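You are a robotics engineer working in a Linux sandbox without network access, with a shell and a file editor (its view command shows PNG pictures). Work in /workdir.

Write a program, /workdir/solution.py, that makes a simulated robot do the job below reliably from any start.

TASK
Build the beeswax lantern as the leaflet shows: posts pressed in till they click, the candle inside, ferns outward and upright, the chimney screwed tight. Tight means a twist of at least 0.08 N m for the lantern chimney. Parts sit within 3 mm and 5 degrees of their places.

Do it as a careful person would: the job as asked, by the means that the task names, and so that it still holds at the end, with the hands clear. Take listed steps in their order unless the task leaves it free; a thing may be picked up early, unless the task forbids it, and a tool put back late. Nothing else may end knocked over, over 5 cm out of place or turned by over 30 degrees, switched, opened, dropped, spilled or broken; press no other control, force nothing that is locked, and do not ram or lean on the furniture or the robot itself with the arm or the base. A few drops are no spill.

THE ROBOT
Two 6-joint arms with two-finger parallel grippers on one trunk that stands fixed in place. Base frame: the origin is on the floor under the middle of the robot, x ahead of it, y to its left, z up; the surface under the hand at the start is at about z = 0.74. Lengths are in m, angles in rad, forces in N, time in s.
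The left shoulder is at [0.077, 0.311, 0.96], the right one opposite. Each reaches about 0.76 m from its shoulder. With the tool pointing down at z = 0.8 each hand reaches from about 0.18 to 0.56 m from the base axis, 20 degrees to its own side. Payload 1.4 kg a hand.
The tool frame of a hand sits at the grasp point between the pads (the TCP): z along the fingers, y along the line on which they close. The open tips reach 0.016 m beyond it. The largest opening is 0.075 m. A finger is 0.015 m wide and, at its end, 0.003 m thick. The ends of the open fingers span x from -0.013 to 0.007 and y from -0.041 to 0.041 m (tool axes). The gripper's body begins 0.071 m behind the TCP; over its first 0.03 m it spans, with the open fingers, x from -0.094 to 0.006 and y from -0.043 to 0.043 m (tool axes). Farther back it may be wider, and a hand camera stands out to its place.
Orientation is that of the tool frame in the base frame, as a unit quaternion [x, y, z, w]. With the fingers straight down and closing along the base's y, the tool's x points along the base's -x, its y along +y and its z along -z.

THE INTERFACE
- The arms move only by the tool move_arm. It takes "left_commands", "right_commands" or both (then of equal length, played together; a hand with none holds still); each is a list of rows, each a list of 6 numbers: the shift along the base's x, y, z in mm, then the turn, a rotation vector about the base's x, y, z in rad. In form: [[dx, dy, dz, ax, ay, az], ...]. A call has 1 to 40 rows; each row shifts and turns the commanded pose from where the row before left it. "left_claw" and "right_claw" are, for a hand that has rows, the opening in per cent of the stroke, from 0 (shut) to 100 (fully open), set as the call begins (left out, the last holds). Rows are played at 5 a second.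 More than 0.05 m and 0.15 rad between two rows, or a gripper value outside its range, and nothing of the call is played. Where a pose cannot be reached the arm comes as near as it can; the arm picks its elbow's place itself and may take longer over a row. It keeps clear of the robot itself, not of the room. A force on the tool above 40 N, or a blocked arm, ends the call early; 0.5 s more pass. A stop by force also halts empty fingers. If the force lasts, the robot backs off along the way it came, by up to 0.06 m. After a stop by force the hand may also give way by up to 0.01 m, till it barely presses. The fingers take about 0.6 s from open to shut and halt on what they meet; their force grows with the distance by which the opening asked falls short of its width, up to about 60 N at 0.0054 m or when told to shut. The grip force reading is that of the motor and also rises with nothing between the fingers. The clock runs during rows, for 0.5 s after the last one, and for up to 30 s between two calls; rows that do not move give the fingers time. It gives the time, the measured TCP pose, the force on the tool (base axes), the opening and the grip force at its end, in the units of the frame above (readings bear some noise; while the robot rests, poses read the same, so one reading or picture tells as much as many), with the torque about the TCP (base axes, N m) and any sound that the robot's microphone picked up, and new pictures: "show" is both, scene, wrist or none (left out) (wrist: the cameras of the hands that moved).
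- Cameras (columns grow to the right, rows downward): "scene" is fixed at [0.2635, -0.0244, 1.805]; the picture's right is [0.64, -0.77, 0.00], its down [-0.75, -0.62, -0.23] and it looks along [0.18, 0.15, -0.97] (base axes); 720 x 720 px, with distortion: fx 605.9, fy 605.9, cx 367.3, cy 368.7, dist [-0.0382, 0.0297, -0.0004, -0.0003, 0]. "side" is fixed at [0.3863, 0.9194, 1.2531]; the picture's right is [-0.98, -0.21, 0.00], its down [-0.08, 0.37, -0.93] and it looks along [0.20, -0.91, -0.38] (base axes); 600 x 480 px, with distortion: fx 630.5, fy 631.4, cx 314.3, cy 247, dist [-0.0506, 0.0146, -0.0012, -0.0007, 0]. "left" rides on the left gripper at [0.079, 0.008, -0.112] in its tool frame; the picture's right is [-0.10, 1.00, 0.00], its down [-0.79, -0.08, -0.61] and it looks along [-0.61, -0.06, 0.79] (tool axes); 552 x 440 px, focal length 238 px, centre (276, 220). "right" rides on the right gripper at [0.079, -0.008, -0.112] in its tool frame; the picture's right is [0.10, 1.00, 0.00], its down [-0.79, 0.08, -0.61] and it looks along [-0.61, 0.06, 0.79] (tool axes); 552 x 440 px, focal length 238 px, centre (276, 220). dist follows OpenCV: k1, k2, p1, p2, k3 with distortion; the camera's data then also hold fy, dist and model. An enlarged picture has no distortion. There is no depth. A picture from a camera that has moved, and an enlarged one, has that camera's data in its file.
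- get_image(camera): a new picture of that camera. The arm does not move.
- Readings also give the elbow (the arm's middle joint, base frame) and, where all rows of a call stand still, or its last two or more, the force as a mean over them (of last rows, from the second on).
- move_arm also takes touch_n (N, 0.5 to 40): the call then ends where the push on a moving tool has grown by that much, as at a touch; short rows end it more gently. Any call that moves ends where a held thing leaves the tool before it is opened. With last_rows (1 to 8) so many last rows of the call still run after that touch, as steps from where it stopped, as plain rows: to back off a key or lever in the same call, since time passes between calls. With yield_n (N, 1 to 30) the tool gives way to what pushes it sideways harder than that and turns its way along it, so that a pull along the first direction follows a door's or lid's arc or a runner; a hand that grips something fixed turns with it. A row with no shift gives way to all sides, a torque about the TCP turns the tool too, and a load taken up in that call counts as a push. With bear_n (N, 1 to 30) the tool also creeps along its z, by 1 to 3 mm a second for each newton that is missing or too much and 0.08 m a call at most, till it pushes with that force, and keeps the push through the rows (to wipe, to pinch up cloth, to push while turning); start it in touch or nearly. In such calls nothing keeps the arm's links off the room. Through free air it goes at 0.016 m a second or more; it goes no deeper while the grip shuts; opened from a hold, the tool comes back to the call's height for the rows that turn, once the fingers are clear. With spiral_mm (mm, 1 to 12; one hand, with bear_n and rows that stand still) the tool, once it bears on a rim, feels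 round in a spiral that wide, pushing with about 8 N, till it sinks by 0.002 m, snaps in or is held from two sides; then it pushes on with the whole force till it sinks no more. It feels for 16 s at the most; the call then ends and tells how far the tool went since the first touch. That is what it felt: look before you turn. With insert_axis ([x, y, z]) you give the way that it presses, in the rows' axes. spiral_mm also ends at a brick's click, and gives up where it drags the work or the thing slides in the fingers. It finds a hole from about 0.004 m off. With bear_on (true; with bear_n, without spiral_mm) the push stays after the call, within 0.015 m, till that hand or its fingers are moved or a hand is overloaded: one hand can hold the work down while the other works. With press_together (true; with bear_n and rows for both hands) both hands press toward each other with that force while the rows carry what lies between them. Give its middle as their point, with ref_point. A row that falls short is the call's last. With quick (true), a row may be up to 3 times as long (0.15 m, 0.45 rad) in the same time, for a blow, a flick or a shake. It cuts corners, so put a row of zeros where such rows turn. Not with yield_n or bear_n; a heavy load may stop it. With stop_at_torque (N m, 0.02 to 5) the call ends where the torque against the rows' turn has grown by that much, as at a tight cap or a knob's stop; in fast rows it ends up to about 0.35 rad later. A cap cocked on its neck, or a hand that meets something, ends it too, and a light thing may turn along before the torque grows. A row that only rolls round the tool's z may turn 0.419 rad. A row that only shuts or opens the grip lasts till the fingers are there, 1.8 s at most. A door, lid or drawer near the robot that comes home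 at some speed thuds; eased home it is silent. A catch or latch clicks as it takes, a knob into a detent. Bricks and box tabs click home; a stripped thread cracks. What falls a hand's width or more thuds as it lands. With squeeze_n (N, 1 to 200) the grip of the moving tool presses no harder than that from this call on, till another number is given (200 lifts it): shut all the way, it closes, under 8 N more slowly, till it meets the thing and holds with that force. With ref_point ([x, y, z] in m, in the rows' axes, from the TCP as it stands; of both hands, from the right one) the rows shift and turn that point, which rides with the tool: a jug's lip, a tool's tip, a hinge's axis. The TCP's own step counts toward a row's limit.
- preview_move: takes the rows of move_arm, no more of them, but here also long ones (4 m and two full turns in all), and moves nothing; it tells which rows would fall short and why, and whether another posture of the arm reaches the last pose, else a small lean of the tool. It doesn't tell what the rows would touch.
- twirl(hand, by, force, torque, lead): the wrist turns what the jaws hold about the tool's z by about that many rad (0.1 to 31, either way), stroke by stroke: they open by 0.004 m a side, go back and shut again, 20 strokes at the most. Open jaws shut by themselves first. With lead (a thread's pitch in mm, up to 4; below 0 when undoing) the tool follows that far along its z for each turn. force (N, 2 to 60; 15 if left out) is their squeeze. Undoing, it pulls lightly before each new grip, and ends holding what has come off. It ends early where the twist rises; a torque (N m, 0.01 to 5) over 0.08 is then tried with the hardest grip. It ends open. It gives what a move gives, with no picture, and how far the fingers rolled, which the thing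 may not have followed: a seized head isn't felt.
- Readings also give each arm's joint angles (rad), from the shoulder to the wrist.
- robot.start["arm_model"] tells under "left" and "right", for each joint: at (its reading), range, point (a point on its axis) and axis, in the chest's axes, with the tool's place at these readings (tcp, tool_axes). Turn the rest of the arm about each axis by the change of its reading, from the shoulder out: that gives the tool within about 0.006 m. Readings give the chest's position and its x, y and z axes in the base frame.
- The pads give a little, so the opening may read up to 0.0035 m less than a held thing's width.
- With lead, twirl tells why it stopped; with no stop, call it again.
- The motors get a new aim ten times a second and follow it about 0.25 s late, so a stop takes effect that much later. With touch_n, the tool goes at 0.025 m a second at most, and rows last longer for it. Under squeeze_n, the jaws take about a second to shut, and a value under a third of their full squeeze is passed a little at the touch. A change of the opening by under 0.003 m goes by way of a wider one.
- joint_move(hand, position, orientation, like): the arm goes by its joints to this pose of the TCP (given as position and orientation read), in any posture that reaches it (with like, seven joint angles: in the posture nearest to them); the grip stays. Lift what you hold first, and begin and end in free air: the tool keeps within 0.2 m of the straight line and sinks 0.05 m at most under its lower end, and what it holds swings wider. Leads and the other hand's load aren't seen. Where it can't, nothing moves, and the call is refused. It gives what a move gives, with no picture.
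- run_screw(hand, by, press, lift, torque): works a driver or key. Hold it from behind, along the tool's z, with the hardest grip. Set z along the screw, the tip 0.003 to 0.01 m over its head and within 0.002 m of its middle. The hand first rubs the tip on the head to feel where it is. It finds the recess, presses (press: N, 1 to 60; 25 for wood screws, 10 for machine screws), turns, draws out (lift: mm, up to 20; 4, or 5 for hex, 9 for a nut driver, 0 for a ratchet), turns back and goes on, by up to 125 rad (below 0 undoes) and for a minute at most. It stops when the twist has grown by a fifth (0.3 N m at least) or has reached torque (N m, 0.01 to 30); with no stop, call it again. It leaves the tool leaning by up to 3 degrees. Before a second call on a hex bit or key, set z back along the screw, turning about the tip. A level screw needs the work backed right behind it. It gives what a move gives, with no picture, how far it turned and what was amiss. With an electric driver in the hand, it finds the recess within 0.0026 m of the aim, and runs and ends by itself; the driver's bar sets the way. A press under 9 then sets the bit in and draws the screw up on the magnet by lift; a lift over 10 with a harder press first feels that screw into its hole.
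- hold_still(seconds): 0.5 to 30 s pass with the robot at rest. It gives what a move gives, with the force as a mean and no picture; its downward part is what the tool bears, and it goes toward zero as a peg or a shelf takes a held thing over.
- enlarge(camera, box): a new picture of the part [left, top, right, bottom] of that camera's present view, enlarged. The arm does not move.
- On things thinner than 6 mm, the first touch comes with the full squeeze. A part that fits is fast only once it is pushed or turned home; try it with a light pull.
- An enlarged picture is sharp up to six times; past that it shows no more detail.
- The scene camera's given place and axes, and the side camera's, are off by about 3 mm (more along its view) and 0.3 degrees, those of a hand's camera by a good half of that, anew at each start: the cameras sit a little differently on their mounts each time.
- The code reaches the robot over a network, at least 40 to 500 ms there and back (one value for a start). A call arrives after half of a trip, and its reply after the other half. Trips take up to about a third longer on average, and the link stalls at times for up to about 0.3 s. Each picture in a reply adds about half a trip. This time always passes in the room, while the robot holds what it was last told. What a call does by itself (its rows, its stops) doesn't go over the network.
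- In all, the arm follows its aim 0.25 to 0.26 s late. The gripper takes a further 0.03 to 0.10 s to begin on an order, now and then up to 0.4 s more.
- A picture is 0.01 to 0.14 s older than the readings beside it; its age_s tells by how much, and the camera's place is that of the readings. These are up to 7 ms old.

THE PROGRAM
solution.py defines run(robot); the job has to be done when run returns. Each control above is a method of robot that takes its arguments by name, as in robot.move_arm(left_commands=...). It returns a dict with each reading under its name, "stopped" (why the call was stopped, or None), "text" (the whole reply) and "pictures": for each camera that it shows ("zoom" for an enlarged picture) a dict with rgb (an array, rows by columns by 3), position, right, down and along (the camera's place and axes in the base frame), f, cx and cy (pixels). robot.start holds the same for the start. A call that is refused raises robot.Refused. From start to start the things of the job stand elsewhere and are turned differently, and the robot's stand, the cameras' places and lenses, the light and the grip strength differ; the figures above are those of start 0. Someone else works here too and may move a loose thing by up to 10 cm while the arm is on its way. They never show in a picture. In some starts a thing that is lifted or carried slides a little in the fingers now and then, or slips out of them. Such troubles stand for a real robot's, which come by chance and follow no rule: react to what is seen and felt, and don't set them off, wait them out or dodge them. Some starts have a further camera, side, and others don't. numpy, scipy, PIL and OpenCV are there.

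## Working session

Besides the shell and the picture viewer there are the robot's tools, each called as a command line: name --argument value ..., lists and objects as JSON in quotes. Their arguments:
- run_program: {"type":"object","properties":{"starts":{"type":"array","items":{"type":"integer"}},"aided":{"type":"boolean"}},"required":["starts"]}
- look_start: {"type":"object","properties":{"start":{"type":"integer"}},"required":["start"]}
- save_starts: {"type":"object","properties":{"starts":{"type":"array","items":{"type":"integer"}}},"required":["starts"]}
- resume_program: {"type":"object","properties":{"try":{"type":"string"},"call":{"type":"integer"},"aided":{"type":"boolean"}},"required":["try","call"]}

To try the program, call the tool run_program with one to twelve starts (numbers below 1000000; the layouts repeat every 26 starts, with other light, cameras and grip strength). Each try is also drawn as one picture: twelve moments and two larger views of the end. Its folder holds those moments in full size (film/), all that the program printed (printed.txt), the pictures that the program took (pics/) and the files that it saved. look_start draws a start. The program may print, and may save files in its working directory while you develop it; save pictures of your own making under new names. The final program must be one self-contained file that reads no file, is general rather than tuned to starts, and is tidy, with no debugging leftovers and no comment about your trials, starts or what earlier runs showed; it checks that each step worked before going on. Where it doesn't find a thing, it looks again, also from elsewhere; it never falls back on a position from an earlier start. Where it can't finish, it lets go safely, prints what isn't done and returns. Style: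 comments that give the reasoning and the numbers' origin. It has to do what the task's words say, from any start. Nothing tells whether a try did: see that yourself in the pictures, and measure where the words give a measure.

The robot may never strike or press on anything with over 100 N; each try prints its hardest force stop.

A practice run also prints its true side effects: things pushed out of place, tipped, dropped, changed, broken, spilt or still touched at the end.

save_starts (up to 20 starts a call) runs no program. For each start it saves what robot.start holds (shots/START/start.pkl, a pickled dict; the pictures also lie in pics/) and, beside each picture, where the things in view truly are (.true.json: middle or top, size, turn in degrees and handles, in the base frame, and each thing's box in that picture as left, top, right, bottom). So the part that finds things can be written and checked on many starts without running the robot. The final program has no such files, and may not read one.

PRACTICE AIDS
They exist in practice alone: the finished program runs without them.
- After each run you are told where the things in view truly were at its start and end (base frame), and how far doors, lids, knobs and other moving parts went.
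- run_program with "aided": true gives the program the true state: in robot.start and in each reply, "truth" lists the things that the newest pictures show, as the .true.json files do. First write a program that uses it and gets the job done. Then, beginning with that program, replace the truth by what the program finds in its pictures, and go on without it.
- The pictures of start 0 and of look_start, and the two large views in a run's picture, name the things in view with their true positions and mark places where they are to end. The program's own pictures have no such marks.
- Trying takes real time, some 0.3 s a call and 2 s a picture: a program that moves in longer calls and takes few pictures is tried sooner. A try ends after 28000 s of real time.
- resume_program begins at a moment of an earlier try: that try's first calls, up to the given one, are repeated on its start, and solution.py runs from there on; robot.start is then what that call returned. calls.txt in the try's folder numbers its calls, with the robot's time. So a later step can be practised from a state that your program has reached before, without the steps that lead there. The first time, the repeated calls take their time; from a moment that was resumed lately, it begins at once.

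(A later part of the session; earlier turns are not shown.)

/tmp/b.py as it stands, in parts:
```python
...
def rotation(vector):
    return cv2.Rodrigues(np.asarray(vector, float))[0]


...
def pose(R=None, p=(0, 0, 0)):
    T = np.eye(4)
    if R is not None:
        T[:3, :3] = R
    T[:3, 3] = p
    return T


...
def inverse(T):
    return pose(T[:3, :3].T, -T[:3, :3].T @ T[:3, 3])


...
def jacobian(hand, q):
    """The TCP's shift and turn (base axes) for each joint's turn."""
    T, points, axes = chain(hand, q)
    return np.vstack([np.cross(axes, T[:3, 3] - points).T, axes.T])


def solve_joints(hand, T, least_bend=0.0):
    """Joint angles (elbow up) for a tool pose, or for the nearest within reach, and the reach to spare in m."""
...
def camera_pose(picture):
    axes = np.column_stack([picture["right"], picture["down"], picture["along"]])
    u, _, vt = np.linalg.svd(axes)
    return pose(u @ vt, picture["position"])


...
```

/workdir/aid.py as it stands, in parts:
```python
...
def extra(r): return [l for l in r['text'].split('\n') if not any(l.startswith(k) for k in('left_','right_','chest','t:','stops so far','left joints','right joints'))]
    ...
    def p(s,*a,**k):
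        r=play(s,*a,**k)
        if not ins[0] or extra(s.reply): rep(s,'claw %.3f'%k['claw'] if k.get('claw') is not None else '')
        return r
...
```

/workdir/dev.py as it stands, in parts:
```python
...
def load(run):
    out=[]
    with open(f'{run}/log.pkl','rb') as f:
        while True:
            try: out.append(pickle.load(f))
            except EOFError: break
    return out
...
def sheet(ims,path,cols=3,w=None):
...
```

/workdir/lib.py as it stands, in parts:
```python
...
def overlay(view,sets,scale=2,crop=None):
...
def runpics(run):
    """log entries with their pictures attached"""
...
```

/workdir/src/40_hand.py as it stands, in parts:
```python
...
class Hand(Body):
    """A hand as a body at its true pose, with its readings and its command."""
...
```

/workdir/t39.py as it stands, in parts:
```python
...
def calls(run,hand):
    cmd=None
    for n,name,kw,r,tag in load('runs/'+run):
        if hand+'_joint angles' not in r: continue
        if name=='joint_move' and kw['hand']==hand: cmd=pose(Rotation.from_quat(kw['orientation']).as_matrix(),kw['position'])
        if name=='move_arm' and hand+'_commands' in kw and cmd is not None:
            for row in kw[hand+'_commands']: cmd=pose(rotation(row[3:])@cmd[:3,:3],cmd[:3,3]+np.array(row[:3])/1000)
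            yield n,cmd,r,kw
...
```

```bash
cd /workdir && python3 t39.py 036_start253 right 428 447 | cut -c1-150; grep -n "#43[3-9] \|#44[0-5] " runs/036_start253/out.txt | sed 's/  */ /g' | cut -c1-230; python3 t39.py 034_start224 right 366 371 | cut -c1-150;  python3 t39.py 034_start224 right 440 446 | cut -c1-150
```

```text
428 3 [250 -45 864] dev [2 1 4] lag [ 1 -5 -8  6  8 -1] q [ 0.98  0.31  1.92  0.82  1.5  -0.67] hand-hand 60 wr-hand 146 
429 2 [250 -45 864] dev [0 0 0] lag [ 0  0  0  0  2 -2] q [ 0.98  0.31  1.92  0.82  1.5  -0.67] hand-hand 60 wr-hand 146 
430 3 [250 -45 864] dev [0 0 0] lag [ 0  0  0  0  2 -2] q [ 0.98  0.31  1.92  0.82  1.5  -0.67] hand-hand 60 wr-hand 146 
431 10 [251 -46 904] dev [-1 -2 -6] lag [ 2 17  4 -2  4  3] q [ 0.97  0.26  1.82  0.98  1.5  -0.67] hand-hand 65 wr-hand 162 
439 25 [ 653 -330  947] dev [44 -2 29] lag [   2  -66   84 -235    4   -1] q [-0.04  1.06  0.42  1.29  1.37 -1.99] up-up 613 up-f1 658 
442 38 [ 251 -470 1024] dev [ 2 -1  0] lag [  3  10 -11   2  -4 -10] q [-0.74 -0.1   1.74  1.27  1.53 -0.09] f1-f1 605 f1-up 605 
444 39 [ 665 -326  945] dev [56 -3 27] lag [  -1  -33   44 -268    4    7] q [-0.03  1.09  0.39  1.26  1.37 -1.98] up-up 613 up-f1 658 
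447 40 [ 299 -477 1003] dev [ 42  -4 -22] lag [149 176 -86 -32 152 123] q [-0.57  0.09  1.63  1.23  1.68 -0.01] up-up 623 up-f1 633 
635:#436 l [139.3 71.3 970.4] lag [ 2 2 -2 4 0 5] F [0.9 0.2 0.3] w 0.0746 0.1 
645: #438 l [ 252.3 462.6 1018. ] lag [ 0 -1 4 -7 2 3] F [ 0.1 -1.4 -0.9] w 0.0746 0.1 
647: #439 r claw 0.020 [ 652.1 -328.6 938.5] lag [ 2 -66 84 -235 4 -1] F [-5.5 0.6 -4. ] w 0.0199 0.0 
668: #442 r [ 251. -460.8 1021.5] lag [ 3 10 -11 2 -4 -10] F [ 2. -0.1 1.3] w 0.0199 0.0 
682: #444 r claw 0.020 [ 664.4 -327.8 936. ] lag [ -1 -33 44 -268 4 7] F [-10.9 0.1 -4.6] w 0.0199 0.1 
368 40 [ 575 -394  957] dev [17 -1  9] lag [  4   3 -28 -54  -2  -7] q [-0.21  0.92  0.59  1.41  1.73  1.56] up-up 616 up-f1 659 
369 3 [ 566 -402  918] dev [16 -2  5] lag [  2   5 -22 -48  -4  -4] q [-0.23  0.97  0.64  1.42  1.74  1.61] up-up 617 up-f1 660 
440 9 [ 409 -389  815] dev [-5  0 -7] lag [ -1  10  20 -15   2  -4] q [-0.14  0.46  1.95  0.66  1.55 -1.44] up-up 615 up-f1 628 
443 24 [ 568 -437  922] dev [28 -8  7] lag [   3    0  -17 -106    7   -2] q [-0.3   1.    0.57  1.42  1.21 -1.62] up-up 618 up-f1 660 
446 10 [ 541 -414  881] dev [-2 -1 -4] lag [ -3  -5  23 -15  -1  -2] q [-0.27  0.94  0.84  1.33  1.21 -1.58] up-up 617 up-f1 659 
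```

```bash
cd /workdir && python3 - <<'E'
from t39 import *
for run,ns in (('036_start253',(439,440,444,445,510,519)),('034_start224',(368,369,370,371,372,443))):
  for n,name,kw,r,tag in load('runs/'+run):
    if n in ns:
        print(run,n,name,[l[:200] for l in extra(r)],r.get('right_joint angles'),r.get('right_wrist_force'),r.get('right_torque'),r.get('t'))
# commanded path
cmd=None
for n,name,kw,r,tag in load('runs/036_start253'):
    if name=='joint_move' and kw['hand']=='right': cmd=pose(Rotation.from_quat(kw['orientation']).as_matrix(),kw['position'])
    if name=='move_arm' and 'right_commands' in kw:
        for k,row in enumerate(kw['right_commands']):
            cmd=pose(rotation(row[3:])@cmd[:3,:3],cmd[:3,3]+np.array(row[:3])/1000)
            if n==439 and k%2==0: print(k,solve_joints('right',cmd)[0].round(2),(cmd[:3,3]*1000).round())
E
sed -n 640,668p runs/036_start253/out.txt | sed 's/  */ /g' | cut -c1-200
```

```text
036_start253 439 move_arm [] [-0.04, 1.063, 0.0, 0.422, 1.292, 1.368, -1.988] [-5.5, 0.6, -4.0] [-0.04, -0.77, -0.02] 1037.7
036_start253 440 get_image ['taken'] None None None None
036_start253 444 move_arm [] [-0.033, 1.094, 0.0, 0.386, 1.257, 1.368, -1.981] [-10.9, 0.1, -4.6] [-0.04, -1.08, -0.01] 1074.0
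036_start253 445 get_image ['taken'] None None None None
036_start253 510 move_arm [] [-0.098, 0.869, 0.0, 0.817, 1.44, 1.389, -2.0] [-3.8, 1.6, -1.5] [-0.07, -0.35, -0.02] 1276.1
036_start253 519 move_arm [] [-0.086, 1.007, 0.0, 0.576, 1.377, 1.414, -1.981] [-5.9, 0.8, -2.7] [-0.07, -0.59, -0.03] 1314.3
034_start224 368 move_arm [] [-0.213, 0.916, 0.0, 0.592, 1.412, 1.73, 1.559] [-1.9, 0.7, -0.2] [-0.04, -0.28, 0.01] 722.9
034_start224 369 move_arm [] [-0.23, 0.969, 0.0, 0.635, 1.415, 1.735, 1.607] [-7.8, 2.5, -2.9] [-0.08, -0.28, 0.02] 724.2
034_start224 370 get_image ['taken'] None None None None
034_start224 371 enlarge ['2.63 times; it has an f, cx and cy of its own'] None None None None
034_start224 372 move_arm [] [-0.241, 0.935, 0.0, 0.84, 1.311, 1.731, 1.593] [-0.8, 0.3, 0.2] [0.0, 0.0, -0.01] 727.6
034_start224 443 move_arm [] [-0.298, 0.995, 0.0, 0.574, 1.419, 1.208, -1.618] [-6.7, 3.7, -2.4] [-0.22, -0.47, -0.01] 860.8
0 [ 0.97  0.24  1.79  1.01  1.49 -0.67] [252. -44. 916.]
2 [ 0.97  0.23  1.72  1.1   1.49 -0.67] [252. -44. 939.]
4 [ 0.92  0.28  1.59  1.19  1.49 -0.74] [274. -47. 956.]
6 [ 0.8   0.36  1.46  1.23  1.47 -0.9 ] [326. -54. 962.]
8 [ 0.67  0.44  1.32  1.27  1.46 -1.06] [377. -71. 967.]
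10 [ 0.55  0.52  1.19  1.31  1.44 -1.22] [427. -97. 971.]
12 [ 0.43  0.6   1.05  1.34  1.42 -1.37] [ 473. -131.  973.]
14 [ 0.31  0.69  0.92  1.38  1.41 -1.53] [ 514. -172.  974.]
16 [ 0.19  0.77  0.78  1.42  1.39 -1.69] [ 549. -221.  974.]
18 [ 0.07  0.85  0.65  1.46  1.38 -1.85] [ 576. -275.  973.]
20 [-0.04  0.94  0.51  1.49  1.36 -1.99] [ 594. -327.  968.]
22 [-0.04  1.07  0.39  1.52  1.36 -1.99] [ 605. -328.  934.]
24 [-0.04  1.13  0.34  1.53  1.36 -1.99] [ 609. -328.  918.]
 > mount(pane,.,0.11,(0.0006,0.0004,0.0012,0.025,0.014,0.006),(3)) #436
 > fetch(pane,.,.,0.138) #436
 > take(right,pane,grip(tilt 10)) #436
 > reach_for(right,pane,grip(tilt 10)) #436
 > travel(left,[ 252 461 1020]) #436
 #438 l [ 252.3 462.6 1018. ] lag [ 0 -1 4 -7 2 3] F [ 0.1 -1.4 -0.9] w 0.0746 0.1 
 > travel(right,[ 572 -326 915]) #438
 #439 r claw 0.020 [ 652.1 -328.6 938.5] lag [ 2 -66 84 -235 4 -1] F [-5.5 0.6 -4. ] w 0.0199 0.0 
 > look(right,pane) #439
 fit 127 locate pane holder 0.26/159 pane 0.13/385 | hand [0.2, -2.0, 0.6, 2.5, -1.4, 0.9] pane holder [0.0, -2.5, 0.0, 0.7, -1.4, 4.1] pane [0.4, 0.1, -0.0, -20.5, 0.1, -5.0] pane [-0.6, 0.2, 0.0, -5
 fit 128 locate pane holder 0.22/155 pane 0.17/385 | hand [-0.1, -1.9, 0.7, 3.5, 0.5, -0.1] pane holder [0.4, -2.5, 0.0, -0.6, 0.8, -0.9] pane [3.8, -0.1, -0.0, -21.4, 1.3, -3.6] pane [1.2, -0.3, -0.0
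 fit 129 locate pane holder 0.24/144 pane 0.19/403 | hand [-0.1, -2.1, 0.2, 2.7, 1.0, 0.0] pane holder [0.3, -2.5, -0.1, -0.1, 1.3, 1.3] pane [3.0, -0.0, -0.0, -18.7, 1.2, -1.6] pane [3.7, -0.5, -0.0,
 fit 130 locate pane holder 0.26/159 pane 0.13/385 | hand [0.2, -2.1, 0.3, 2.3, -1.3, 1.0] pane holder [-0.1, -2.5, -0.1, 0.7, -1.4, 5.1] pane [0.8, -0.1, -0.0, -19.9, 0.3, -2.1] pane [-0.6, 0.2, 0.0,
 fit 131 locate pane holder 0.24/155 pane 0.15/384 | hand [-0.1, -2.1, 0.2, 2.9, 1.3, -0.0] pane holder [0.3, -2.5, -0.1, -0.4, 1.6, 1.9] pane [4.7, 0.1, -0.1, -17.5, 2.3, -3.9] pane [0.4, -0.1, -0.0,
 fit 132 locate pane holder 0.27/146 pane 0.20/402 | hand [-0.1, -2.2, 0.1, 2.6, 1.5, -0.1] pane holder [0.3, -2.5, -0.1, 0.0, 1.8, 0.9] pane [3.4, -0.0, -0.0, -19.5, 1.3, -4.1] pane [3.7, -0.4, -0.1,
 fit 133 locate pane holder 0.29/171 pane 0.35/319 | hand [-0.1, 0.1, -0.6, -1.5, -1.1, 0.4] pane holder [-0.5, 26.4, -0.2, 1.3, -1.5, 5.2] pane [1.9, -0.1, -0.0, 42.7, 0.8, -14.1] pane [-0.1, -0.3, -
 fit 134 locate pane holder 0.31/165 pane 0.37/313 | hand [-0.0, 0.4, 0.2, -0.6, -0.8, 0.3] pane holder [-0.1, 27.2, 0.1, 0.6, -1.2, 6.6] pane [2.6, -0.2, -0.0, 47.8, 0.9, -13.4] pane [1.6, 0.4, -0.0,
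 fit 135 locate pane holder 0.30/164 pane 0.39/315 | hand [0.0, 0.6, 0.7, -0.3, -1.2, 0.4] pane holder [0.0, 27.5, 0.2, 0.5, -1.9, 8.1] pane [3.1, -0.2, -0.0, 50.8, 0.9, -14.8] pane [1.3, 0.4, -0.0, 2
 !! TROUBLE the pane is not where it was
 !! TROUBLE the pane is not where it was
 !! TROUBLE the pane is not where it was
 !! TROUBLE the pane is not where it was
 !! TROUBLE the pane is not where it was
 !! TROUBLE the pane is not where it was
 > withdraw(left) #441
 > withdraw(right) #441
 > survey() #441
 > travel(right,[ 252 -461 1020]) #441
 #442 r [ 251. -460.8 1021.5] lag [ 3 10 -11 2 -4 -10] F [ 2. -0.1 1.3] w 0.0199 0.0 
```

```bash
cd /workdir && python3 - <<'E'
from t39 import *
for run,ns in (('036_start253',range(436,525)),('034_start224',(368,369,372,443,446)),('034_start214',(513,)),('030_start160',(634,))):
  for n,cmd,r,kw in calls(run,'right'):
    q=np.delete(r['right_joint angles'],2); c=solve_joints('right',cmd)[0]
    if n in ns and c[3]>1.3:
        W=np.r_[r['right_wrist_force'],r['right_torque']]; tau=jacobian('right',q).T@W
        print(run[-3:],n,len(kw['right_commands']),'q',q.round(2),'lag*K',((q-c)*Hand.STIFFNESS).round(1),'tau',tau.round(1),[l[:160] for l in extra(r)],r['t'])
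E
grep -h "at its end" runs/03[3-6]*/out.txt | sed 's/  */ /g' | cut -c1-330 | head -8; ls runs/036_start253/film
```

```text
253 439 25 q [-0.04  1.06  0.42  1.29  1.37 -1.99] lag*K [ 0.1 -5.3  6.7 -2.3  0.  -0. ] tau [ 0.2  1.6  1.4  0.9 -0.1  0.1] [] 1037.7
253 444 39 q [-0.03  1.09  0.39  1.26  1.37 -1.98] lag*K [-0.1 -2.6  3.5 -2.7  0.   0.1] tau [-0.2  1.8  2.   1.8  0.1  0.3] [] 1074.0
253 450 38 q [-0.04  1.1   0.53  1.24  1.37 -1.98] lag*K [-0.4 -2.  14.8 -2.8  0.1  0.1] tau [ 0.1  0.7  0.5  0.2 -0.   0. ] [] 1109.4
253 453 13 q [-0.02  1.11  0.61  1.25  1.38 -1.96] lag*K [-0.5  3.8  1.6 -2.3  0.2 -0. ] tau [-0.1  0.6  0.2 -0.1  0.1 -0. ] [] 1116.7
253 456 2 q [-0.02  1.01  0.7   1.33  1.37 -1.94] lag*K [-0.6  4.7 -0.3 -2.   0.1 -0. ] tau [-0.1 -0.8 -1.4 -1.3  0.  -0.3] [] 1122.9
253 457 2 q [-0.02  0.99  0.76  1.33  1.36 -1.94] lag*K [-0.5  5.   0.9 -1.9  0.1  0.1] tau [-0.  -0.7 -1.2 -1.   0.1 -0.2] [] 1124.3
253 458 2 q [-0.02  0.99  0.74  1.34  1.36 -1.94] lag*K [-0.3  2.6  0.2 -1.9  0.1  0.1] tau [ 0.2 -0.6 -0.4 -0.1 -0.  -0. ] [] 1125.7
253 459 2 q [-0.02  1.    0.74  1.34  1.37 -1.94] lag*K [-0.1  2.6  0.1 -1.9  0.1  0.1] tau [ 0.2 -0.2 -0.   0.1 -0.1  0. ] [] 1127.1
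253 460 2 q [-0.02  1.    0.74  1.34  1.37 -1.94] lag*K [-0.   3.7  0.  -1.9  0.1  0.1] tau [-0.1  0.  -0.2 -0.2  0.   0. ] [] 1128.5
253 461 2 q [-0.02  0.99  0.76  1.32  1.37 -1.94] lag*K [-0.1  3.5  2.1 -2.   0.1  0.1] tau [ 0.6  0.2  0.1  0.  -0.2  0. ] [] 1129.9
253 463 3 q [-0.02  0.98  0.92  1.22  1.37 -1.94] lag*K [-0.3  5.5 -0.4 -2.   0.1  0. ] tau [ 0.2  1.4  1.2  0.6 -0.1  0.1] [] 1135.0
253 464 2 q [-0.02  0.99  0.88  1.25  1.36 -1.94] lag*K [-0.2  3.6 -2.9 -1.8  0.1  0.1] tau [ 0.4 -0.2  0.   0.1 -0.1 -0. ] [] 1136.4
253 466 2 q [-0.02  1.    0.9   1.21  1.38 -1.94] lag*K [ 0.   6.5 -1.6 -1.9  0.1  0.1] tau [ 0.2 -0.2 -1.2 -1.4 -0.1 -0.2] [] 1139.6
253 467 6 q [-0.03  1.    0.89  1.21  1.38 -1.94] lag*K [-0.1  6.4 -1.8 -1.9  0.   0. ] tau [-0.3  0.4  0.1 -0.2  0.1  0. ] [] 1142.0
253 468 11 q [-0.02  1.04  0.8   1.16  1.38 -1.93] lag*K [-0.2  4.1  2.2 -1.8  0.1  0.1] tau [-0.1  0.9  1.1  0.8  0.1  0.1] [] 1145.3
253 469 17 q [-0.03  1.06  0.66  1.25  1.38 -1.94] lag*K [-0.2  3.   2.5 -2.1  0.1  0.1] tau [ 0.2  0.9  1.2  1.  -0.   0.2] [] 1149.8
253 470 40 q [ 0.53  0.68  0.35  1.39  1.67 -0.27] lag*K [-29.6  19.4 -57.7   0.3   0.2 -10.9] tau [-0.1  0.4 -0.3 -0.9 -0.1  0. ] ['right hand out of reach, approached as far as the arm can: row 25 (row 25: joint 4 at its end (1 is at the shoulder); short by 0.012 m and 0.052 rad)'] 1156.6
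253 474 34 q [0.9  0.44 1.22 1.33 1.65 0.82] lag*K [-0.   0.5  0.7  0.  -0.  -0. ] tau [-0.3 -0.  -0.8 -0.8  0.1  0.1] [] 1189.3
253 510 27 q [-0.1   0.87  0.82  1.44  1.39 -2.  ] lag*K [ 0.3 -0.6 -0.1 -0.9  0.   0.1] tau [ 0.5  0.5  0.9  0.6 -0.2  0.1] [] 1276.1
253 513 9 q [-0.08  0.93  0.88  1.44  1.41 -1.97] lag*K [-0.4 -1.1  0.3 -0.3 -0.  -0. ] tau [-0.4  0.4  0.8  0.7  0.1  0.1] [] 1285.6
253 516 7 q [-0.08  0.94  0.79  1.43  1.41 -1.97] lag*K [ 0.  -0.4  1.1 -0.9  0.  -0. ] tau [-0.1  0.3 -0.  -0.3  0.1 -0.1] [] 1295.0
253 519 34 q [-0.09  1.01  0.58  1.38  1.41 -1.98] lag*K [-0.4 -1.4  1.7 -1.5  0.1  0. ] tau [ 0.   1.1  1.3  1.  -0.   0.2] [] 1314.3
253 524 35 q [-0.09  1.    0.58  1.38  1.41 -1.99] lag*K [-0.5 -1.9  2.3 -1.5 -0.  -0. ] tau [-0.2  1.5  1.9  1.5  0.   0.3] [] 1339.7
224 368 40 q [-0.21  0.92  0.59  1.41  1.73  1.56] lag*K [ 0.3  0.2 -2.2 -0.5 -0.  -0.1] tau [ 0.2 -0.2  0.1  0.2 -0.1 -0. ] [] 722.9
224 369 3 q [-0.23  0.97  0.64  1.42  1.74  1.61] lag*K [ 0.1  0.4 -1.8 -0.5 -0.  -0. ] tau [ 0.5  1.5  2.1  1.8 -0.1 -0.3] [] 724.2
224 443 24 q [-0.3   1.    0.57  1.42  1.21 -1.62] lag*K [ 0.2 -0.  -1.3 -1.1  0.1 -0. ] tau [ 0.9  1.   1.5  1.4 -0.2  0.2] [] 860.8
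224 446 10 q [-0.27  0.94  0.84  1.33  1.21 -1.58] lag*K [-0.2 -0.4  1.8 -0.1 -0.  -0. ] tau [-0.2 -0.1 -0.4 -0.5  0.1 -0.1] [] 864.5
214 513 25 q [-0.15  0.98  0.64  1.52  1.42 -1.91] lag*K [ 0.3 -0.6 -0.2 -0.  -0.   0.1] tau [ 0.4 -0.4 -0.4 -0.2 -0.1 -0. ] [] 1146.2
160 634 28 q [ 0.04  0.88  0.81  1.51  1.4  -1.99] lag*K [ 0.3  0.8  0.1 -0.1  0.   0. ] tau [ 0.5 -0.7 -1.6 -1.5 -0.2 -0.2] [] 1182.5
 #78 r claw 0.075 [ 217.3 -215.2 1339.1] lag [ -4 3 -7 16 -17 -18] F [ 0.6 -0.4 -3.7] w 0.0751 0.1 ['right hand out of reach, approached as far as the arm can: row 18 (row 18: joint 4 at its end (1 is at the shoulder); short by 0.009 m and 0.035 rad)']
 #471 r [ 505.2 -83.9 1133.4] lag [ -2 2 -9 -10 0 -2] F [-2.2 -2. -0.6] w 0.004 56.0 ['right hand out of reach, approached as far as the arm can: row 25 (row 25: joint 4 at its end (1 is at the shoulder); short by 0.012 m and 0.052 rad)']
00_0s.png
01_75s.png
02_132s.png
03_201s.png
04_300s.png
05_422s.png
06_665s.png
07_917s.png
08_1096s.png
09_1226s.png
10_1354s.png
11_1429s.png
```

```bash
cd /workdir && python3 - <<'E'
from t39 import *
for n,name,kw,r,tag in load('runs/036_start253'):
    if 438<=n<=456:
        print(n,name,r.get('t'),r.get('right_position'),{c:np.round(p['position'],4) for c,p in r['pictures'].items()},r.get('stopped'),len(kw.get('right_commands',[])),{k:v for k,v in kw.items() if 'commands' not in k and k not in('box',)})
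        if n in(439,450): print(r['text'])
E
python3 t39.py 036_start253 right 447 470 | cut -c1-105
```

```text
438 move_arm 1031.5 [0.2516, -0.0453, 0.9063] {} None 0 {}
439 move_arm 1037.7 [0.6529, -0.3303, 0.9467] {} None 25 {'right_claw': 26.666666666666668}
t: 1037.7
left_position: [0.2535, 0.4504, 1.0186]
left_orientation: [-0.344, 0.938, 0.014, 0.049]
left_wrist_force: [-0.9, -2.1, -1.0]
left_torque: [-0.01, 0.02, 0.06]
left_gripper_width: 0.0746
left_grip_force: 0.1
left_joint angles: [-0.668, -0.017, 0.0, 1.677, 1.382, 1.567, 0.035]
left_elbow: [0.0743, 0.3088, 1.2264]
right_position: [0.6529, -0.3303, 0.9467]
right_orientation: [0.819, -0.535, 0.1, -0.179]
right_wrist_force: [-5.5, 0.6, -4.0]
right_torque: [-0.04, -0.77, -0.02]
right_gripper_width: 0.0199
right_grip_force: 0.0
right_joint angles: [-0.04, 1.063, 0.0, 0.422, 1.292, 1.368, -1.988]
right_elbow: [0.3096, -0.3099, 1.0851]
right joints allow a turn about the tool's z of: [0.0, 0.0]
chest position: [-0.0001, 0.0001, 0.96]
chest axes: [[1.0, 0.0, 0.0], [0.0, 1.0, 0.0], [0.0, 0.0, 1.0]]
440 get_image None None {'right': array([ 0.6519, -0.4197,  1.0453])} None 0 {'camera': 'right'}
441 enlarge None None {'zoom': array([ 0.6508, -0.4196,  1.0361])} None 0 {'camera': 'right'}
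442 move_arm 1060.6 [0.251, -0.4703, 1.0241] {} None 38 {}
443 get_image None None {'scene': array([0.4863, 0.3023, 1.7284])} None 0 {'camera': 'scene'}
444 move_arm 1074.0 [0.6653, -0.3267, 0.9441] {} None 39 {'right_claw': 26.666666666666668}
445 get_image None None {'right': array([ 0.658 , -0.4163,  1.0232])} None 0 {'camera': 'right'}
446 enlarge None None {'zoom': array([ 0.657 , -0.4169,  0.977 ])} None 0 {'camera': 'right'}
447 move_arm 1094.6 [0.2992, -0.4766, 1.0033] {} None 40 {}
448 move_arm 1095.9 [0.2922, -0.4749, 1.002] {} None 2 {}
449 get_image None None {'scene': array([0.4863, 0.3023, 1.7284])} None 0 {'camera': 'scene'}
450 move_arm 1109.4 [0.6446, -0.328, 0.8925] {} None 38 {'right_claw': 26.666666666666668}
t: 1109.4
left_position: [0.2539, 0.451, 1.0193]
left_orientation: [-0.344, 0.938, 0.014, 0.05]
left_wrist_force: [0.3, 0.0, -0.5]
left_torque: [-0.04, 0.03, 0.0]
left_gripper_width: 0.0746
left_grip_force: 0.0
left_joint angles: [-0.67, -0.017, 0.0, 1.674, 1.382, 1.567, 0.033]
left_elbow: [0.0726, 0.3086, 1.2224]
right_position: [0.6446, -0.328, 0.8925]
right_orientation: [0.821, -0.546, 0.059, -0.154]
right_wrist_force: [-0.2, 0.3, -1.2]
right_torque: [-0.01, 0.03, -0.02]
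right_gripper_width: 0.0199
right_grip_force: 0.0
right_joint angles: [-0.037, 1.103, 0.0, 0.527, 1.244, 1.372, -1.977]
right_elbow: [0.3188, -0.3072, 1.0795]
right joints allow a turn about the tool's z of: [0.0, 0.0]
chest position: [-0.0001, 0.0001, 0.96]
chest axes: [[1.0, 0.0, 0.0], [0.0, 1.0, 0.0], [0.0, 0.0, 1.0]]
451 get_image None None {'right': array([ 0.6524, -0.418 ,  0.9955])} None 0 {'camera': 'right'}
452 enlarge None None {'zoom': array([ 0.6524, -0.418 ,  0.9956])} None 0 {'camera': 'right'}
453 move_arm 1116.7 [0.6264, -0.3223, 0.862] {} None 13 {}
454 get_image None None {'right': array([ 0.6431, -0.4123,  0.9641])} None 0 {'camera': 'right'}
455 enlarge None None {'zoom': array([ 0.6431, -0.4122,  0.9642])} None 0 {'camera': 'right'}
456 move_arm 1122.9 [0.596, -0.3186, 0.8846] {} None 2 {}
447 40 [ 299 -477 1003] dev [ 42  -4 -22] lag [149 176 -86 -32 152 123] q [-0.57  0.09  1.63  1.23  1.68 
448 2 [ 292 -475 1002] dev [ 43  -4 -22] lag [156 183 -90 -28 151 124] q [-0.58  0.07  1.66  1.23  1.69  
450 38 [ 645 -328  893] dev [ 35  -6 -25] lag [  -5  -24  185 -281    8   11] q [-0.04  1.1   0.53  1.24 
453 13 [ 627 -322  862] dev [ 48  -7 -21] lag [  -6   47   20 -235   17   -1] q [-0.02  1.11  0.61  1.25 
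456 2 [ 596 -318  885] dev [ 46  -7 -23] lag [  -7   58   -4 -200   14   -3] q [-0.02  1.01  0.7   1.33  
457 2 [ 582 -318  878] dev [ 41  -6 -30] lag [  -6   62   11 -194   13    6] q [-0.02  0.99  0.76  1.33  
458 2 [ 586 -319  884] dev [ 43  -5 -13] lag [  -4   33    3 -189    8    9] q [-0.02  0.99  0.74  1.34  
459 2 [ 586 -319  876] dev [ 43  -3 -14] lag [  -1   32    1 -191    9   12] q [-0.02  1.    0.74  1.34  
460 2 [ 585 -319  875] dev [ 42  -3 -20] lag [  -1   46    1 -189   11   15] q [-0.02  1.    0.74  1.34  
461 2 [ 584 -319  877] dev [ 40  -4 -25] lag [  -1   44   26 -203   15   13] q [-0.02  0.99  0.76  1.32  
462 12 [ 611 -319  824] dev [ 40  -5 -20] lag [  -3   62  -15 -184   14    7] q [-0.02  1.03  0.91  1.04 
463 3 [ 573 -319  842] dev [ 44  -5 -30] lag [  -4   68   -5 -204   14    3] q [-0.02  0.98  0.92  1.22  
464 2 [ 573 -319  845] dev [ 49  -5 -12] lag [  -3   45  -37 -184   14    9] q [-0.02  0.99  0.88  1.25  
465 3 [ 603 -320  826] dev [ 38  -4 -16] lag [  -3   63  -39 -149    7   10] q [-0.03  1.03  0.9   1.09  
466 2 [ 578 -321  835] dev [ 42  -2 -32] lag [   0   82  -20 -188    5    7] q [-0.02  1.    0.9   1.21  
467 6 [ 578 -321  837] dev [ 43  -3 -30] lag [  -2   80  -23 -185    3    5] q [-0.03  1.    0.89  1.21  
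468 11 [ 609 -320  844] dev [ 31  -3 -28] lag [  -2   52   28 -177    9   10] q [-0.02  1.04  0.8   1.16 
469 17 [ 618 -324  876] dev [ 40  -4 -20] lag [  -2   38   31 -207   11   11] q [-0.03  1.06  0.66  1.25 
470 40 [ 498  -77 1139] dev [ 197 -109  104] lag [ -370   242  -721    29    17 -1087] q [ 0.53  0.68  0.
```

```bash
cd /workdir && python3 - <<'E'
from t39 import *
turn=(-0.5336, -0.4831, 1.4159); cam=pose(rotation(turn), (0.079, -0.0077, -0.1123))
for run,ns in (('036_start253',[*range(439,447),*range(450,453),*range(510,528)]),('034_start224',[*range(368,373),*range(443,447)])):
  C={n:c for n,c,r,kw in calls(run,'right')}
  for n,name,kw,r,tag in load('runs/'+run):
    if n in ns:
        if n in C: print(run[-3:],n,'cmd',solve_joints('right',C[n])[0].round(3),'q',np.delete(r['right_joint angles'],2),r['t'],r['right_wrist_force'])
        for c,p in r['pictures'].items():
            if c=='right' or kw.get('camera')=='right': print('     ',n,solve_joints('right',camera_pose(p)@inverse(cam))[0].round(3),p.get('age_s'))
E
```

```text
253 439 cmd [-0.042  1.129  0.338  1.527  1.364 -1.987] q [-0.04   1.063  0.422  1.292  1.368 -1.988] 1037.7 [-5.5, 0.6, -4.0]
      440 [-0.039  1.056  0.453  1.272  1.367 -1.985] 0.042
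      441 [-0.039  1.061  0.471  1.277  1.367 -1.985] 0.03
253 442 cmd [-0.741 -0.115  1.746  1.267  1.535 -0.084] q [-0.738 -0.105  1.735  1.269  1.531 -0.094] 1060.6 [2.0, -0.1, 1.3]
253 444 cmd [-0.032  1.127  0.342  1.525  1.364 -1.988] q [-0.033  1.094  0.386  1.257  1.368 -1.981] 1074.0 [-10.9, 0.1, -4.6]
      445 [-0.033  1.093  0.464  1.24   1.369 -1.978] 0.016
      446 [-0.034  1.164  0.473  1.264  1.368 -1.978] 0.032
253 450 cmd [-0.032  1.127  0.342  1.525  1.364 -1.988] q [-0.037  1.103  0.527  1.244  1.372 -1.977] 1109.4 [-0.2, 0.3, -1.2]
      451 [-0.035  1.097  0.538  1.239  1.371 -1.975] 0.022
      452 [-0.035  1.097  0.538  1.239  1.371 -1.976] 0.02
253 510 cmd [-0.102  0.877  0.818  1.526  1.388 -2.007] q [-0.098  0.869  0.817  1.44   1.389 -2.   ] 1276.1 [-3.8, 1.6, -1.5]
      511 [-0.097  0.864  0.824  1.439  1.388 -1.999] 0.034
      512 [-0.097  0.864  0.824  1.439  1.387 -1.999] 0.036
253 513 cmd [-0.074  0.941  0.876  1.473  1.417 -1.97 ] q [-0.079  0.927  0.88   1.44   1.412 -1.974] 1285.6 [-3.5, -0.6, -0.5]
      514 [-0.078  0.924  0.885  1.438  1.411 -1.972] 0.029
      515 [-0.078  0.924  0.885  1.438  1.411 -1.972] 0.031
253 516 cmd [-0.079  0.947  0.774  1.526  1.408 -1.971] q [-0.079  0.942  0.787  1.433  1.41  -1.974] 1295.0 [0.2, -0.2, -1.3]
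253 517 cmd [-0.74  -0.12   1.748  1.262  1.535 -0.083] q [-0.738 -0.112  1.74   1.269  1.532 -0.087] 1302.5 [1.0, -0.7, 1.5]
253 519 cmd [-0.081  1.024  0.555  1.526  1.408 -1.986] q [-0.086  1.007  0.576  1.377  1.414 -1.981] 1314.3 [-5.9, 0.8, -2.7]
      520 [-0.084  0.999  0.588  1.371  1.413 -1.979] 0.043
      521 [-0.084  0.999  0.588  1.371  1.413 -1.979] 0.031
253 522 cmd [-0.74  -0.12   1.75   1.261  1.536 -0.083] q [-0.733 -0.11   1.742  1.265  1.534 -0.087] 1328.0 [2.1, -0.2, 1.0]
253 524 cmd [-0.081  1.024  0.554  1.526  1.408 -1.986] q [-0.087  1.     0.583  1.381  1.407 -1.986] 1339.7 [-7.7, 0.5, -3.3]
      525 [-0.085  0.991  0.599  1.373  1.407 -1.983] 0.039
      526 [-0.085  0.992  0.597  1.374  1.407 -1.983] 0.028
253 527 cmd [-0.74  -0.12   1.75   1.261  1.536 -0.083] q [-0.73  -0.108  1.744  1.26   1.536 -0.082] 1353.6 [1.7, -1.1, 1.0]
224 368 cmd [-0.217  0.913  0.62   1.466  1.732  1.566] q [-0.213  0.916  0.592  1.412  1.73   1.559] 722.9 [-1.9, 0.7, -0.2]
224 369 cmd [-0.232  0.964  0.657  1.463  1.739  1.611] q [-0.23   0.969  0.635  1.415  1.735  1.607] 724.2 [-7.8, 2.5, -2.9]
      370 [-0.232  0.962  0.645  1.411  1.735  1.605] 0.021
      371 [-0.232  0.962  0.644  1.411  1.735  1.605] 0.027
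224 372 cmd [-0.243  0.921  0.851  1.3    1.729  1.595] q [-0.241  0.935  0.84   1.311  1.731  1.593] 727.6 [-0.8, 0.3, 0.2]
224 443 cmd [-0.301  0.995  0.591  1.525  1.201 -1.616] q [-0.298  0.995  0.574  1.419  1.208 -1.618] 860.8 [-6.7, 3.7, -2.4]
      444 [-0.3    0.984  0.597  1.41   1.206 -1.62 ] 0.033
      445 [-0.3    0.984  0.596  1.41   1.206 -1.62 ] 0.04
224 446 cmd [-0.266  0.94   0.818  1.345  1.212 -1.581] q [-0.269  0.935  0.841  1.33   1.211 -1.583] 864.5 [1.6, -0.8, -0.1]
```

```bash
cd /workdir && python3 - <<'E'
from t39 import *
A=[]
for run in ('036_start253','036_start236','034_start224'):
  for hand in SIDE:
    for n,cmd,r,kw in calls(run,hand):
        q=np.delete(r[hand+'_joint angles'],2); c=solve_joints(hand,cmd)[0]
        if abs(q-c).max()<0.12 and c[3]<1.3: A.append(np.r_[(q-c)*Hand.STIFFNESS,jacobian(hand,q).T@np.r_[r[hand+'_wrist_force'],r[hand+'_torque']]])
A=np.array(A)
for j in range(6): print(j+1,np.polyfit(A[:,j],A[:,6+j],1).round(2),np.corrcoef(A[:,j],A[:,6+j])[0,1].round(2))
E
grep -A1 "> press" runs/036_start253/out.txt | grep "#.* F" | sed 's/  */ /g' | cut -c1-120 | head -4; python3 -c "
from aid import *
L=runpics('runs/036_start253')
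ims=[e[3]['pictures']['right']['file'] for e in L if e[0] in (440,520)]+['runs/036_start253/film/08_1096s.png']
sheet(ims,'v/f.jpg',3)"
```

```text
1 [0.24 0.01] 0.24
2 [ 0.22 -0.09] 0.39
3 [ 0.5  -0.13] 0.5
4 [-0.17 -0.08] -0.03
5 [ 0.25 -0.01] 0.12
6 [0.2 0. ] 0.18
 #75 l [363.8 -92.2 860.5] lag [ 2 -23 -6 -23 -3 0] F [ 1.8 -1.8 3.4] w 0.0171 56.1 ['heard: snap']
 #149 l [260. -96.2 861.6] lag [ -1 -20 -8 -4 -4 -3] F [-0.4 1.8 2.9] w 0.0173 56.5 ['heard: snap']
 #188 l [359. 8.2 860.4] lag [ -1 -19 -7 -2 -5 5] F [-1.2 0.4 4. ] w 0.0174 55.7 ['heard: snap']
 #224 l [256.7 7.3 863.4] lag [ 0 -13 -11 -3 -4 2] F [ 0.7 -1.8 2.3] w 0.0169 56.3 
```

View /workdir/v/f.jpg

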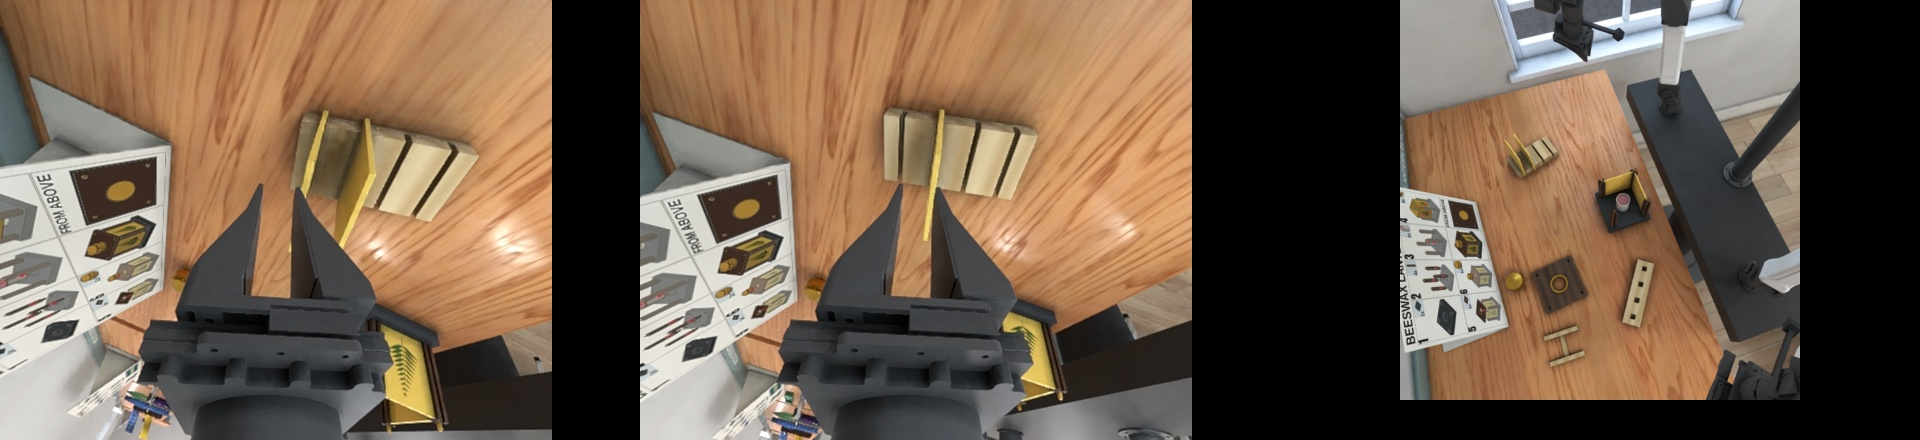

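```bash
cd /workdir && python3 - <<'E'
from aid import *
import glob
rows=pickle.load(open('v/rows.pkl','rb'))
for run in sorted(glob.glob('runs/03[046]_*')):
    f=sorted(glob.glob(run+'/state_*.pkl'),key=lambda s:int(s.split('_')[-1][:-4]))
    f=[x for x in f if int(x.split('_')[-1][:-4])<=9]
    if not f: continue
    try: h=pickle.load(open(f[-1],'rb'))['hands'][1]
    except Exception as e: print(run,e); continue
    R=[r for r in rows if r[0]==run[5:] and r[1]=='right' and r[3][2]<1.0 and abs(r[3]-r[4])[0]<0.03]
    m=max(R,key=lambda r:r[4][3]) if R else None
    print(run[5:],(h.calibration.state[:6]*1000).round().astype(int),(m[3].round(2),round(m[3][3]-m[4][3],3)) if m else '')
E
```

```text
030_start160 [  0  10 -10  30  26 -34] (array([ 0.14,  1.03,  0.69,  1.52,  1.41, -1.91]), np.float64(-0.005))
030_start162 [  0   4   0  -3 -16 -13] (array([-0.15,  0.99,  0.62,  1.53,  1.42, -1.92]), np.float64(0.003))
030_start163 [  0  -1  -2   0   2 -14] (array([-0.11,  0.92,  0.73,  1.47,  1.92,  1.52]), np.float64(0.007))
030_start176 [ -1   3  -2 -39 -35  18] 
034_start208 [ 0  3 -3 39  4 52] (array([-0.  ,  0.81,  0.93,  1.38,  1.22, -1.65]), np.float64(-0.016))
034_start209 [ -1   9  -2  43 -23 -40] (array([ 0.13,  0.79,  0.97,  1.4 ,  1.25, -1.69]), np.float64(-0.007))
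034_start212 [  1   5   1  18  13 -15] (array([ 0.12,  1.08,  0.48,  1.5 ,  1.55, -1.92]), np.float64(-0.027))
034_start214 [  0   0   1  -5 -18 -10] (array([-0.15,  0.98,  0.64,  1.52,  1.42, -1.91]), np.float64(-0.002))
034_start218 [ -1  11   3 -37 -51 -16] (array([0.32, 1.05, 0.49, 1.55, 1.96, 1.38]), np.float64(0.022))
034_start219 [ -1   1  -1  -6 -39 -48] (array([ 0.22,  0.92,  0.76,  1.48,  1.26, -1.56]), np.float64(-0.021))
034_start221 [  0   7   2 -22   9  81] 
034_start224 [  0   5  -2  68  10 -57] (array([-0.3 ,  1.  ,  0.57,  1.42,  1.21, -1.62]), np.float64(-0.106))
034_start227 [ 0  0  2 62 37 53] (array([-0.17,  0.05,  0.84,  1.38,  1.55, -0.04]), np.float64(0.011))
034_start228 [ -1   5   0 -24 -43  24] (array([ 0.5 ,  0.33,  0.59,  1.48,  1.36, -0.78]), np.float64(-0.012))
034_start230 [  0  -2   1  22  -1 -12] (array([-0.06,  0.93,  0.71,  1.53,  1.4 , -1.86]), np.float64(0.005))
034_start233 [ 0  8 -3 13 13 20] (array([0.16, 0.86, 0.85, 1.45, 1.91, 1.62]), np.float64(0.01))
036_start236 [ 0  2  6  7 13 -4] (array([-0.19,  1.13,  0.37,  1.52,  1.  , -1.44]), np.float64(-0.012))
036_start237 [-1  6  6 36  7 -4] (array([ 0.71,  0.57,  0.81,  1.48,  1.42, -0.72]), np.float64(-0.002))
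036_start239 [  0   6   3 -45 -23 -48] (array([-0.1 ,  1.03,  0.65,  1.51,  1.03, -1.43]), np.float64(-0.013))
036_start242 [ -1  13   3  36 -19   6] (array([0.43, 0.95, 1.  , 1.14, 1.59, 0.47]), np.float64(-0.005))
036_start243 [-1  7  1 79 -8 30] (array([0.52, 1.  , 0.87, 1.01, 1.65, 0.41]), np.float64(-0.011))
036_start244 [ -1   5   7 -42 -53  -3] (array([ 0.27,  0.89,  0.79,  1.53,  1.27, -1.71]), np.float64(0.003))
036_start246 [ -1   0   0 -25 -27   1] (array([-0.37,  1.11,  0.42,  1.48,  1.05, -1.48]), np.float64(-0.043))
036_start248 [ -1   4   3   0 -14  59] (array([-0.22, -0.05,  0.67,  1.38,  1.6 ,  0.01]), np.float64(-0.008))
036_start249 [  0   3  -5  52  -2 -74] (array([ 0.71,  0.5 ,  0.97,  1.44,  1.42, -0.76]), np.float64(0.007))
036_start251 [  0   5   3   7   8 -29] (array([ 0.57,  0.53,  0.65,  1.48,  1.37, -0.53]), np.float64(0.023))
036_start253 [ 0  3  0 65 48 57] (array([-0.04,  1.06,  0.42,  1.29,  1.37, -1.99]), np.float64(-0.235))
036_start254 [ -1   5  -1 -21 -42  28] (array([0.36, 1.11, 0.4 , 1.49, 2.16, 1.56]), np.float64(-0.036))
```

```bash
cd /workdir && grep -nE "fit 1(2[7-9]|3[0-9]|4[0-9]|5[0-9]) |MATCH pane|FIND pane|#4[4-7][0-9] r|#51[0-9] r" runs/036_start253/out.txt | sed 's/  */ /g' | cut -c1-175 | sed -n '10,52p'; python3 -c "
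from aid import *
ims=[]
for n in (127,136):
    fit=pickle.load(open('runs/036_start253/fit%03d.pkl'%n,'rb')); ims.append(overlay(fit.views[0],fit,1.6))
sheet(ims,'v/f.jpg',2)"
```

```text
657: fit 135 locate pane holder 0.30/164 pane 0.39/315 | hand [0.0, 0.6, 0.7, -0.3, -1.2, 0.4] pane holder [0.0, 27.5, 0.2, 0.5, -1.9, 8.1] pane [3.1, -0.2, -0.0, 50.8, 0.9, -
668: #442 r [ 251. -460.8 1021.5] lag [ 3 10 -11 2 -4 -10] F [ 2. -0.1 1.3] w 0.0199 0.0 
672: MATCH pane holder 0.84 [ 551 -322 740] -72
682: #444 r claw 0.020 [ 664.4 -327.8 936. ] lag [ -1 -33 44 -268 4 7] F [-10.9 0.1 -4.6] w 0.0199 0.1 
684: fit 136 locate pane holder 0.34/164 pane 0.10/299 | hand [-0.4, -0.4, -0.6, -1.8, -0.2, 0.5] pane holder [4.0, -3.0, -0.0, 0.5, 0.0, 3.3] pane [-0.2, 0.1, -0.0, -30.4, 0.
685: fit 137 locate pane holder 0.34/172 pane 0.12/285 | hand [-0.4, -0.5, -1.0, -1.7, -2.0, 0.9] pane holder [3.5, -3.0, -0.1, 0.4, -0.6, 2.9] pane [-4.5, 0.5, 0.0, -104.3, -
686: fit 138 locate pane holder 0.33/160 pane 0.18/275 | hand [-0.4, -0.6, -1.1, 0.3, -0.8, 0.5] pane holder [3.8, -2.8, -0.1, -0.4, -0.2, 7.5] pane [-3.4, 0.6, -0.0, -102.1, 
687: fit 139 locate pane holder 0.41/150 pane 0.44/249 | hand [-0.5, 0.5, -2.0, -2.2, -0.1, 0.3] pane holder [3.6, 12.5, -0.1, -0.1, 0.1, 2.3] pane [0.8, -1.0, -0.1, -4.1, 0.1
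688: fit 140 locate pane holder 0.40/150 pane 0.46/249 | hand [-0.5, 0.5, -2.1, -2.1, 0.0, 0.3] pane holder [3.6, 12.5, -0.1, -0.2, 0.1, 2.2] pane [0.8, -1.0, -0.1, -3.8, 0.2,
689: fit 141 locate pane holder 0.45/149 pane 0.42/249 | hand [-0.1, 0.0, -0.4, -0.8, -2.6, 0.7] pane holder [4.1, 14.5, -0.1, 0.6, -3.8, 7.8] pane [-3.9, -0.3, 0.1, 7.8, -2.6
690: fit 142 locate pane holder 0.42/150 pane 0.44/250 | hand [-0.2, -0.3, -1.5, -0.8, -0.5, 0.2] pane holder [3.8, 13.7, -0.4, -0.4, -0.7, 2.8] pane [1.0, -1.1, -0.1, -1.9, -
701: #448 r [ 292.1 -467.3 1001.1] lag [156 183 -90 -28 151 124] F [ 1.3 -0.9 0.6] w 0.0199 0.1 
705: MATCH pane holder 0.69 [ 551 -322 740] -71
715: #450 r claw 0.020 [ 643.2 -330.1 886.3] lag [ -5 -24 185 -281 8 11] F [-0.2 0.3 -1.2] w 0.0199 0.0 
717: fit 143 locate pane holder 0.44/160 pane 0.41/311 | hand [-0.3, -0.4, -2.2, -3.9, -4.8, 1.6] pane holder [-1.1, 2.5, -0.1, 0.8, -1.7, 1.2] pane [0.0, -1.2, 0.1, 3.8, -2.6
718: fit 144 locate pane holder 0.62/158 pane 0.90/293 | hand [0.1, 1.2, 2.0, 2.5, 1.9, -0.7] pane holder [1.7, 6.9, 0.1, -0.7, 0.8, 1.4] pane [-1.2, -0.0, -0.1, 4.1, -0.3, -8
719: #453 r [ 624.4 -323.3 855.7] lag [ -6 47 20 -235 17 -1] F [ 0.5 -0.3 -1.3] w 0.0198 0.1 
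721: fit 145 locate pane holder 0.45/163 pane 0.39/318 | hand [1.6, -1.7, 0.4, 2.4, 1.4, -2.7] pane holder [-3.5, -3.9, 0.1, -0.6, 0.9, -18.0] pane [0.7, -0.1, -0.0, 3.0, 0.4,
722: fit 146 locate pane holder 0.78/155 pane 0.59/306 | hand [1.7, -2.5, 0.8, 5.8, -0.6, -2.5] pane holder [-3.4, -5.8, 0.2, -2.6, -0.8, -15.0] pane [1.1, -0.7, -0.0, 10.3, -
723: fit 147 locate pane holder 0.82/154 pane 0.88/258 | hand [1.7, -2.6, 0.8, 5.5, -0.7, -2.6] pane holder [-3.4, -5.9, 0.2, -2.3, -0.9, -16.1] pane [1.1, -0.7, -0.0, 9.6, -1
725: #462 r [ 610. -321.6 819. ] lag [ -3 62 -15 -184 14 7] F [ 1. -0.4 -0.5] w 0.0199 0.1 
728: #467 r claw 0.000 [ 576.9 -321.4 834.1] lag [ -2 80 -23 -185 3 5] F [ 0.6 -0.5 -1.1] w 0.004 56.2 
729: #468 r [ 608.2 -322.3 839.8] lag [ -2 52 28 -177 9 10] F [-2.8 -0.1 -1. ] w 0.004 56.4 
730: #469 r [ 617.6 -323. 871.2] lag [ -2 38 31 -207 11 11] F [-4.1 0.6 -1.1] w 0.004 56.5 
734: #471 r [ 505.2 -83.9 1133.4] lag [ -2 2 -9 -10 0 -2] F [-2.2 -2. -0.6] w 0.004 56.0 ['right hand out of reach, approached as far as the arm can: row 25 (row 25: joint 4 a
743: #472 r [ 252.1 -461.1 1020.4] lag [ 3 13 -9 4 4 -5] F [ 1.3 -0.8 0.4] w 0.004 55.8 
747: MATCH pane holder 0.44 [ 552 -336 740] -73
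750: FIND pane holder 0.56 [ 574 -329 740] 107
758: #474 r [296.6 4.1 991. ] lag [ 0 6 9 1 -2 -2] F [2.5 2.4 0.4] w 0.004 56.2 
764: fit 148 locate base 0.87/19 candle 0.91/82 post 0.85/511 pane 0.80/76 | hand [-0.2, 0.0, -0.0, -1.0, 0.2, 1.6] base [-0.8, -0.9, -0.0, -0.5, -0.4, -8.7]
765: fit 149 locate base 0.81/153 candle 0.92/136 post 0.73/370 pane 1.00/101 | hand [0.1, 0.0, 0.4, 4.1, 0.4, -0.6] base [0.1, 0.0, 0.0, 0.1, 1.7, 9.7]
766: fit 150 locate pane 0.84/140 | pane [-0.3, -1.8, 0.4, -3.3, -38.1, -3.0]
767: fit 151 locate pane 0.90/246 | pane [0.0, -0.2, 0.2, -3.9, 5.7, -3.7]
768: fit 152 refine base 0.81/162 candle 0.92/218 post 0.78/888 pane 0.91/423 | pane [0.0, -1.8, 0.5, -4.2, -32.3, -3.6] base [-1.1, -0.7, 0.0, -0.3, 1.0, -3.4] hand [-0.2, -0
773: fit 153 locate base 0.92/19 candle 0.91/83 post 0.84/448 pane 1.00/2 | hand [-0.0, -0.0, 0.0, -0.2, 0.6, 0.6] base [-0.1, 0.0, 0.1, -0.8, -1.1, 0.4]
774: fit 154 locate base 0.71/117 candle 0.96/136 post 0.75/409 pane 1.00/101 | hand [-0.0, 0.2, 0.0, 1.2, 0.3, -0.3] base [0.3, -0.0, 0.0, 0.2, 1.0, 0.0]
775: fit 155 locate pane 0.91/142 | pane [-1.5, -0.6, -4.4, -0.1, -23.9, -3.6]
776: fit 156 locate pane 0.87/259 | pane [1.8, 0.3, 4.6, -3.0, 24.0, -3.2]
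777: fit 157 refine base 0.74/132 candle 0.93/220 post 0.79/862 pane 0.91/362 | pane [0.2, -0.3, 0.3, -4.1, 0.2, -4.4] base [0.1, 0.0, 0.0, -0.8, -0.2, 0.6] hand [0.0, -0.1, 0
798: fit 158 locate base 0.66/136 candle 0.98/89 post 0.79/781 pane 0.86/262 | base [-0.4, 0.1, -0.0, 1.0, 0.4, 1.6] pane [0.2, -0.1, -0.3, -0.9, 0.8, -2.1] hand [-0.2, -0.0, 
815: #510 r claw 0.020 [ 549.6 -357. 915.1] lag [ 4 -8 -1 -86 1 7] F [-3.8 1.6 -1.5] w 0.0199 0.1 
817: fit 159 locate pane holder 0.82/167 pane 0.51/154 | hand [0.1, -0.3, 0.6, 1.2, 1.1, -0.2] pane holder [0.2, 3.8, 0.0, 0.4, -0.4, -3.7] pane [-0.2, 0.5, -0.0, 64.7, -0.0, 
823: #513 r [ 531.3 -352.8 873.9] lag [ -5 -14 4 -33 -5 -4] F [-3.5 -0.6 -0.5] w 0.0199 0.1 
```

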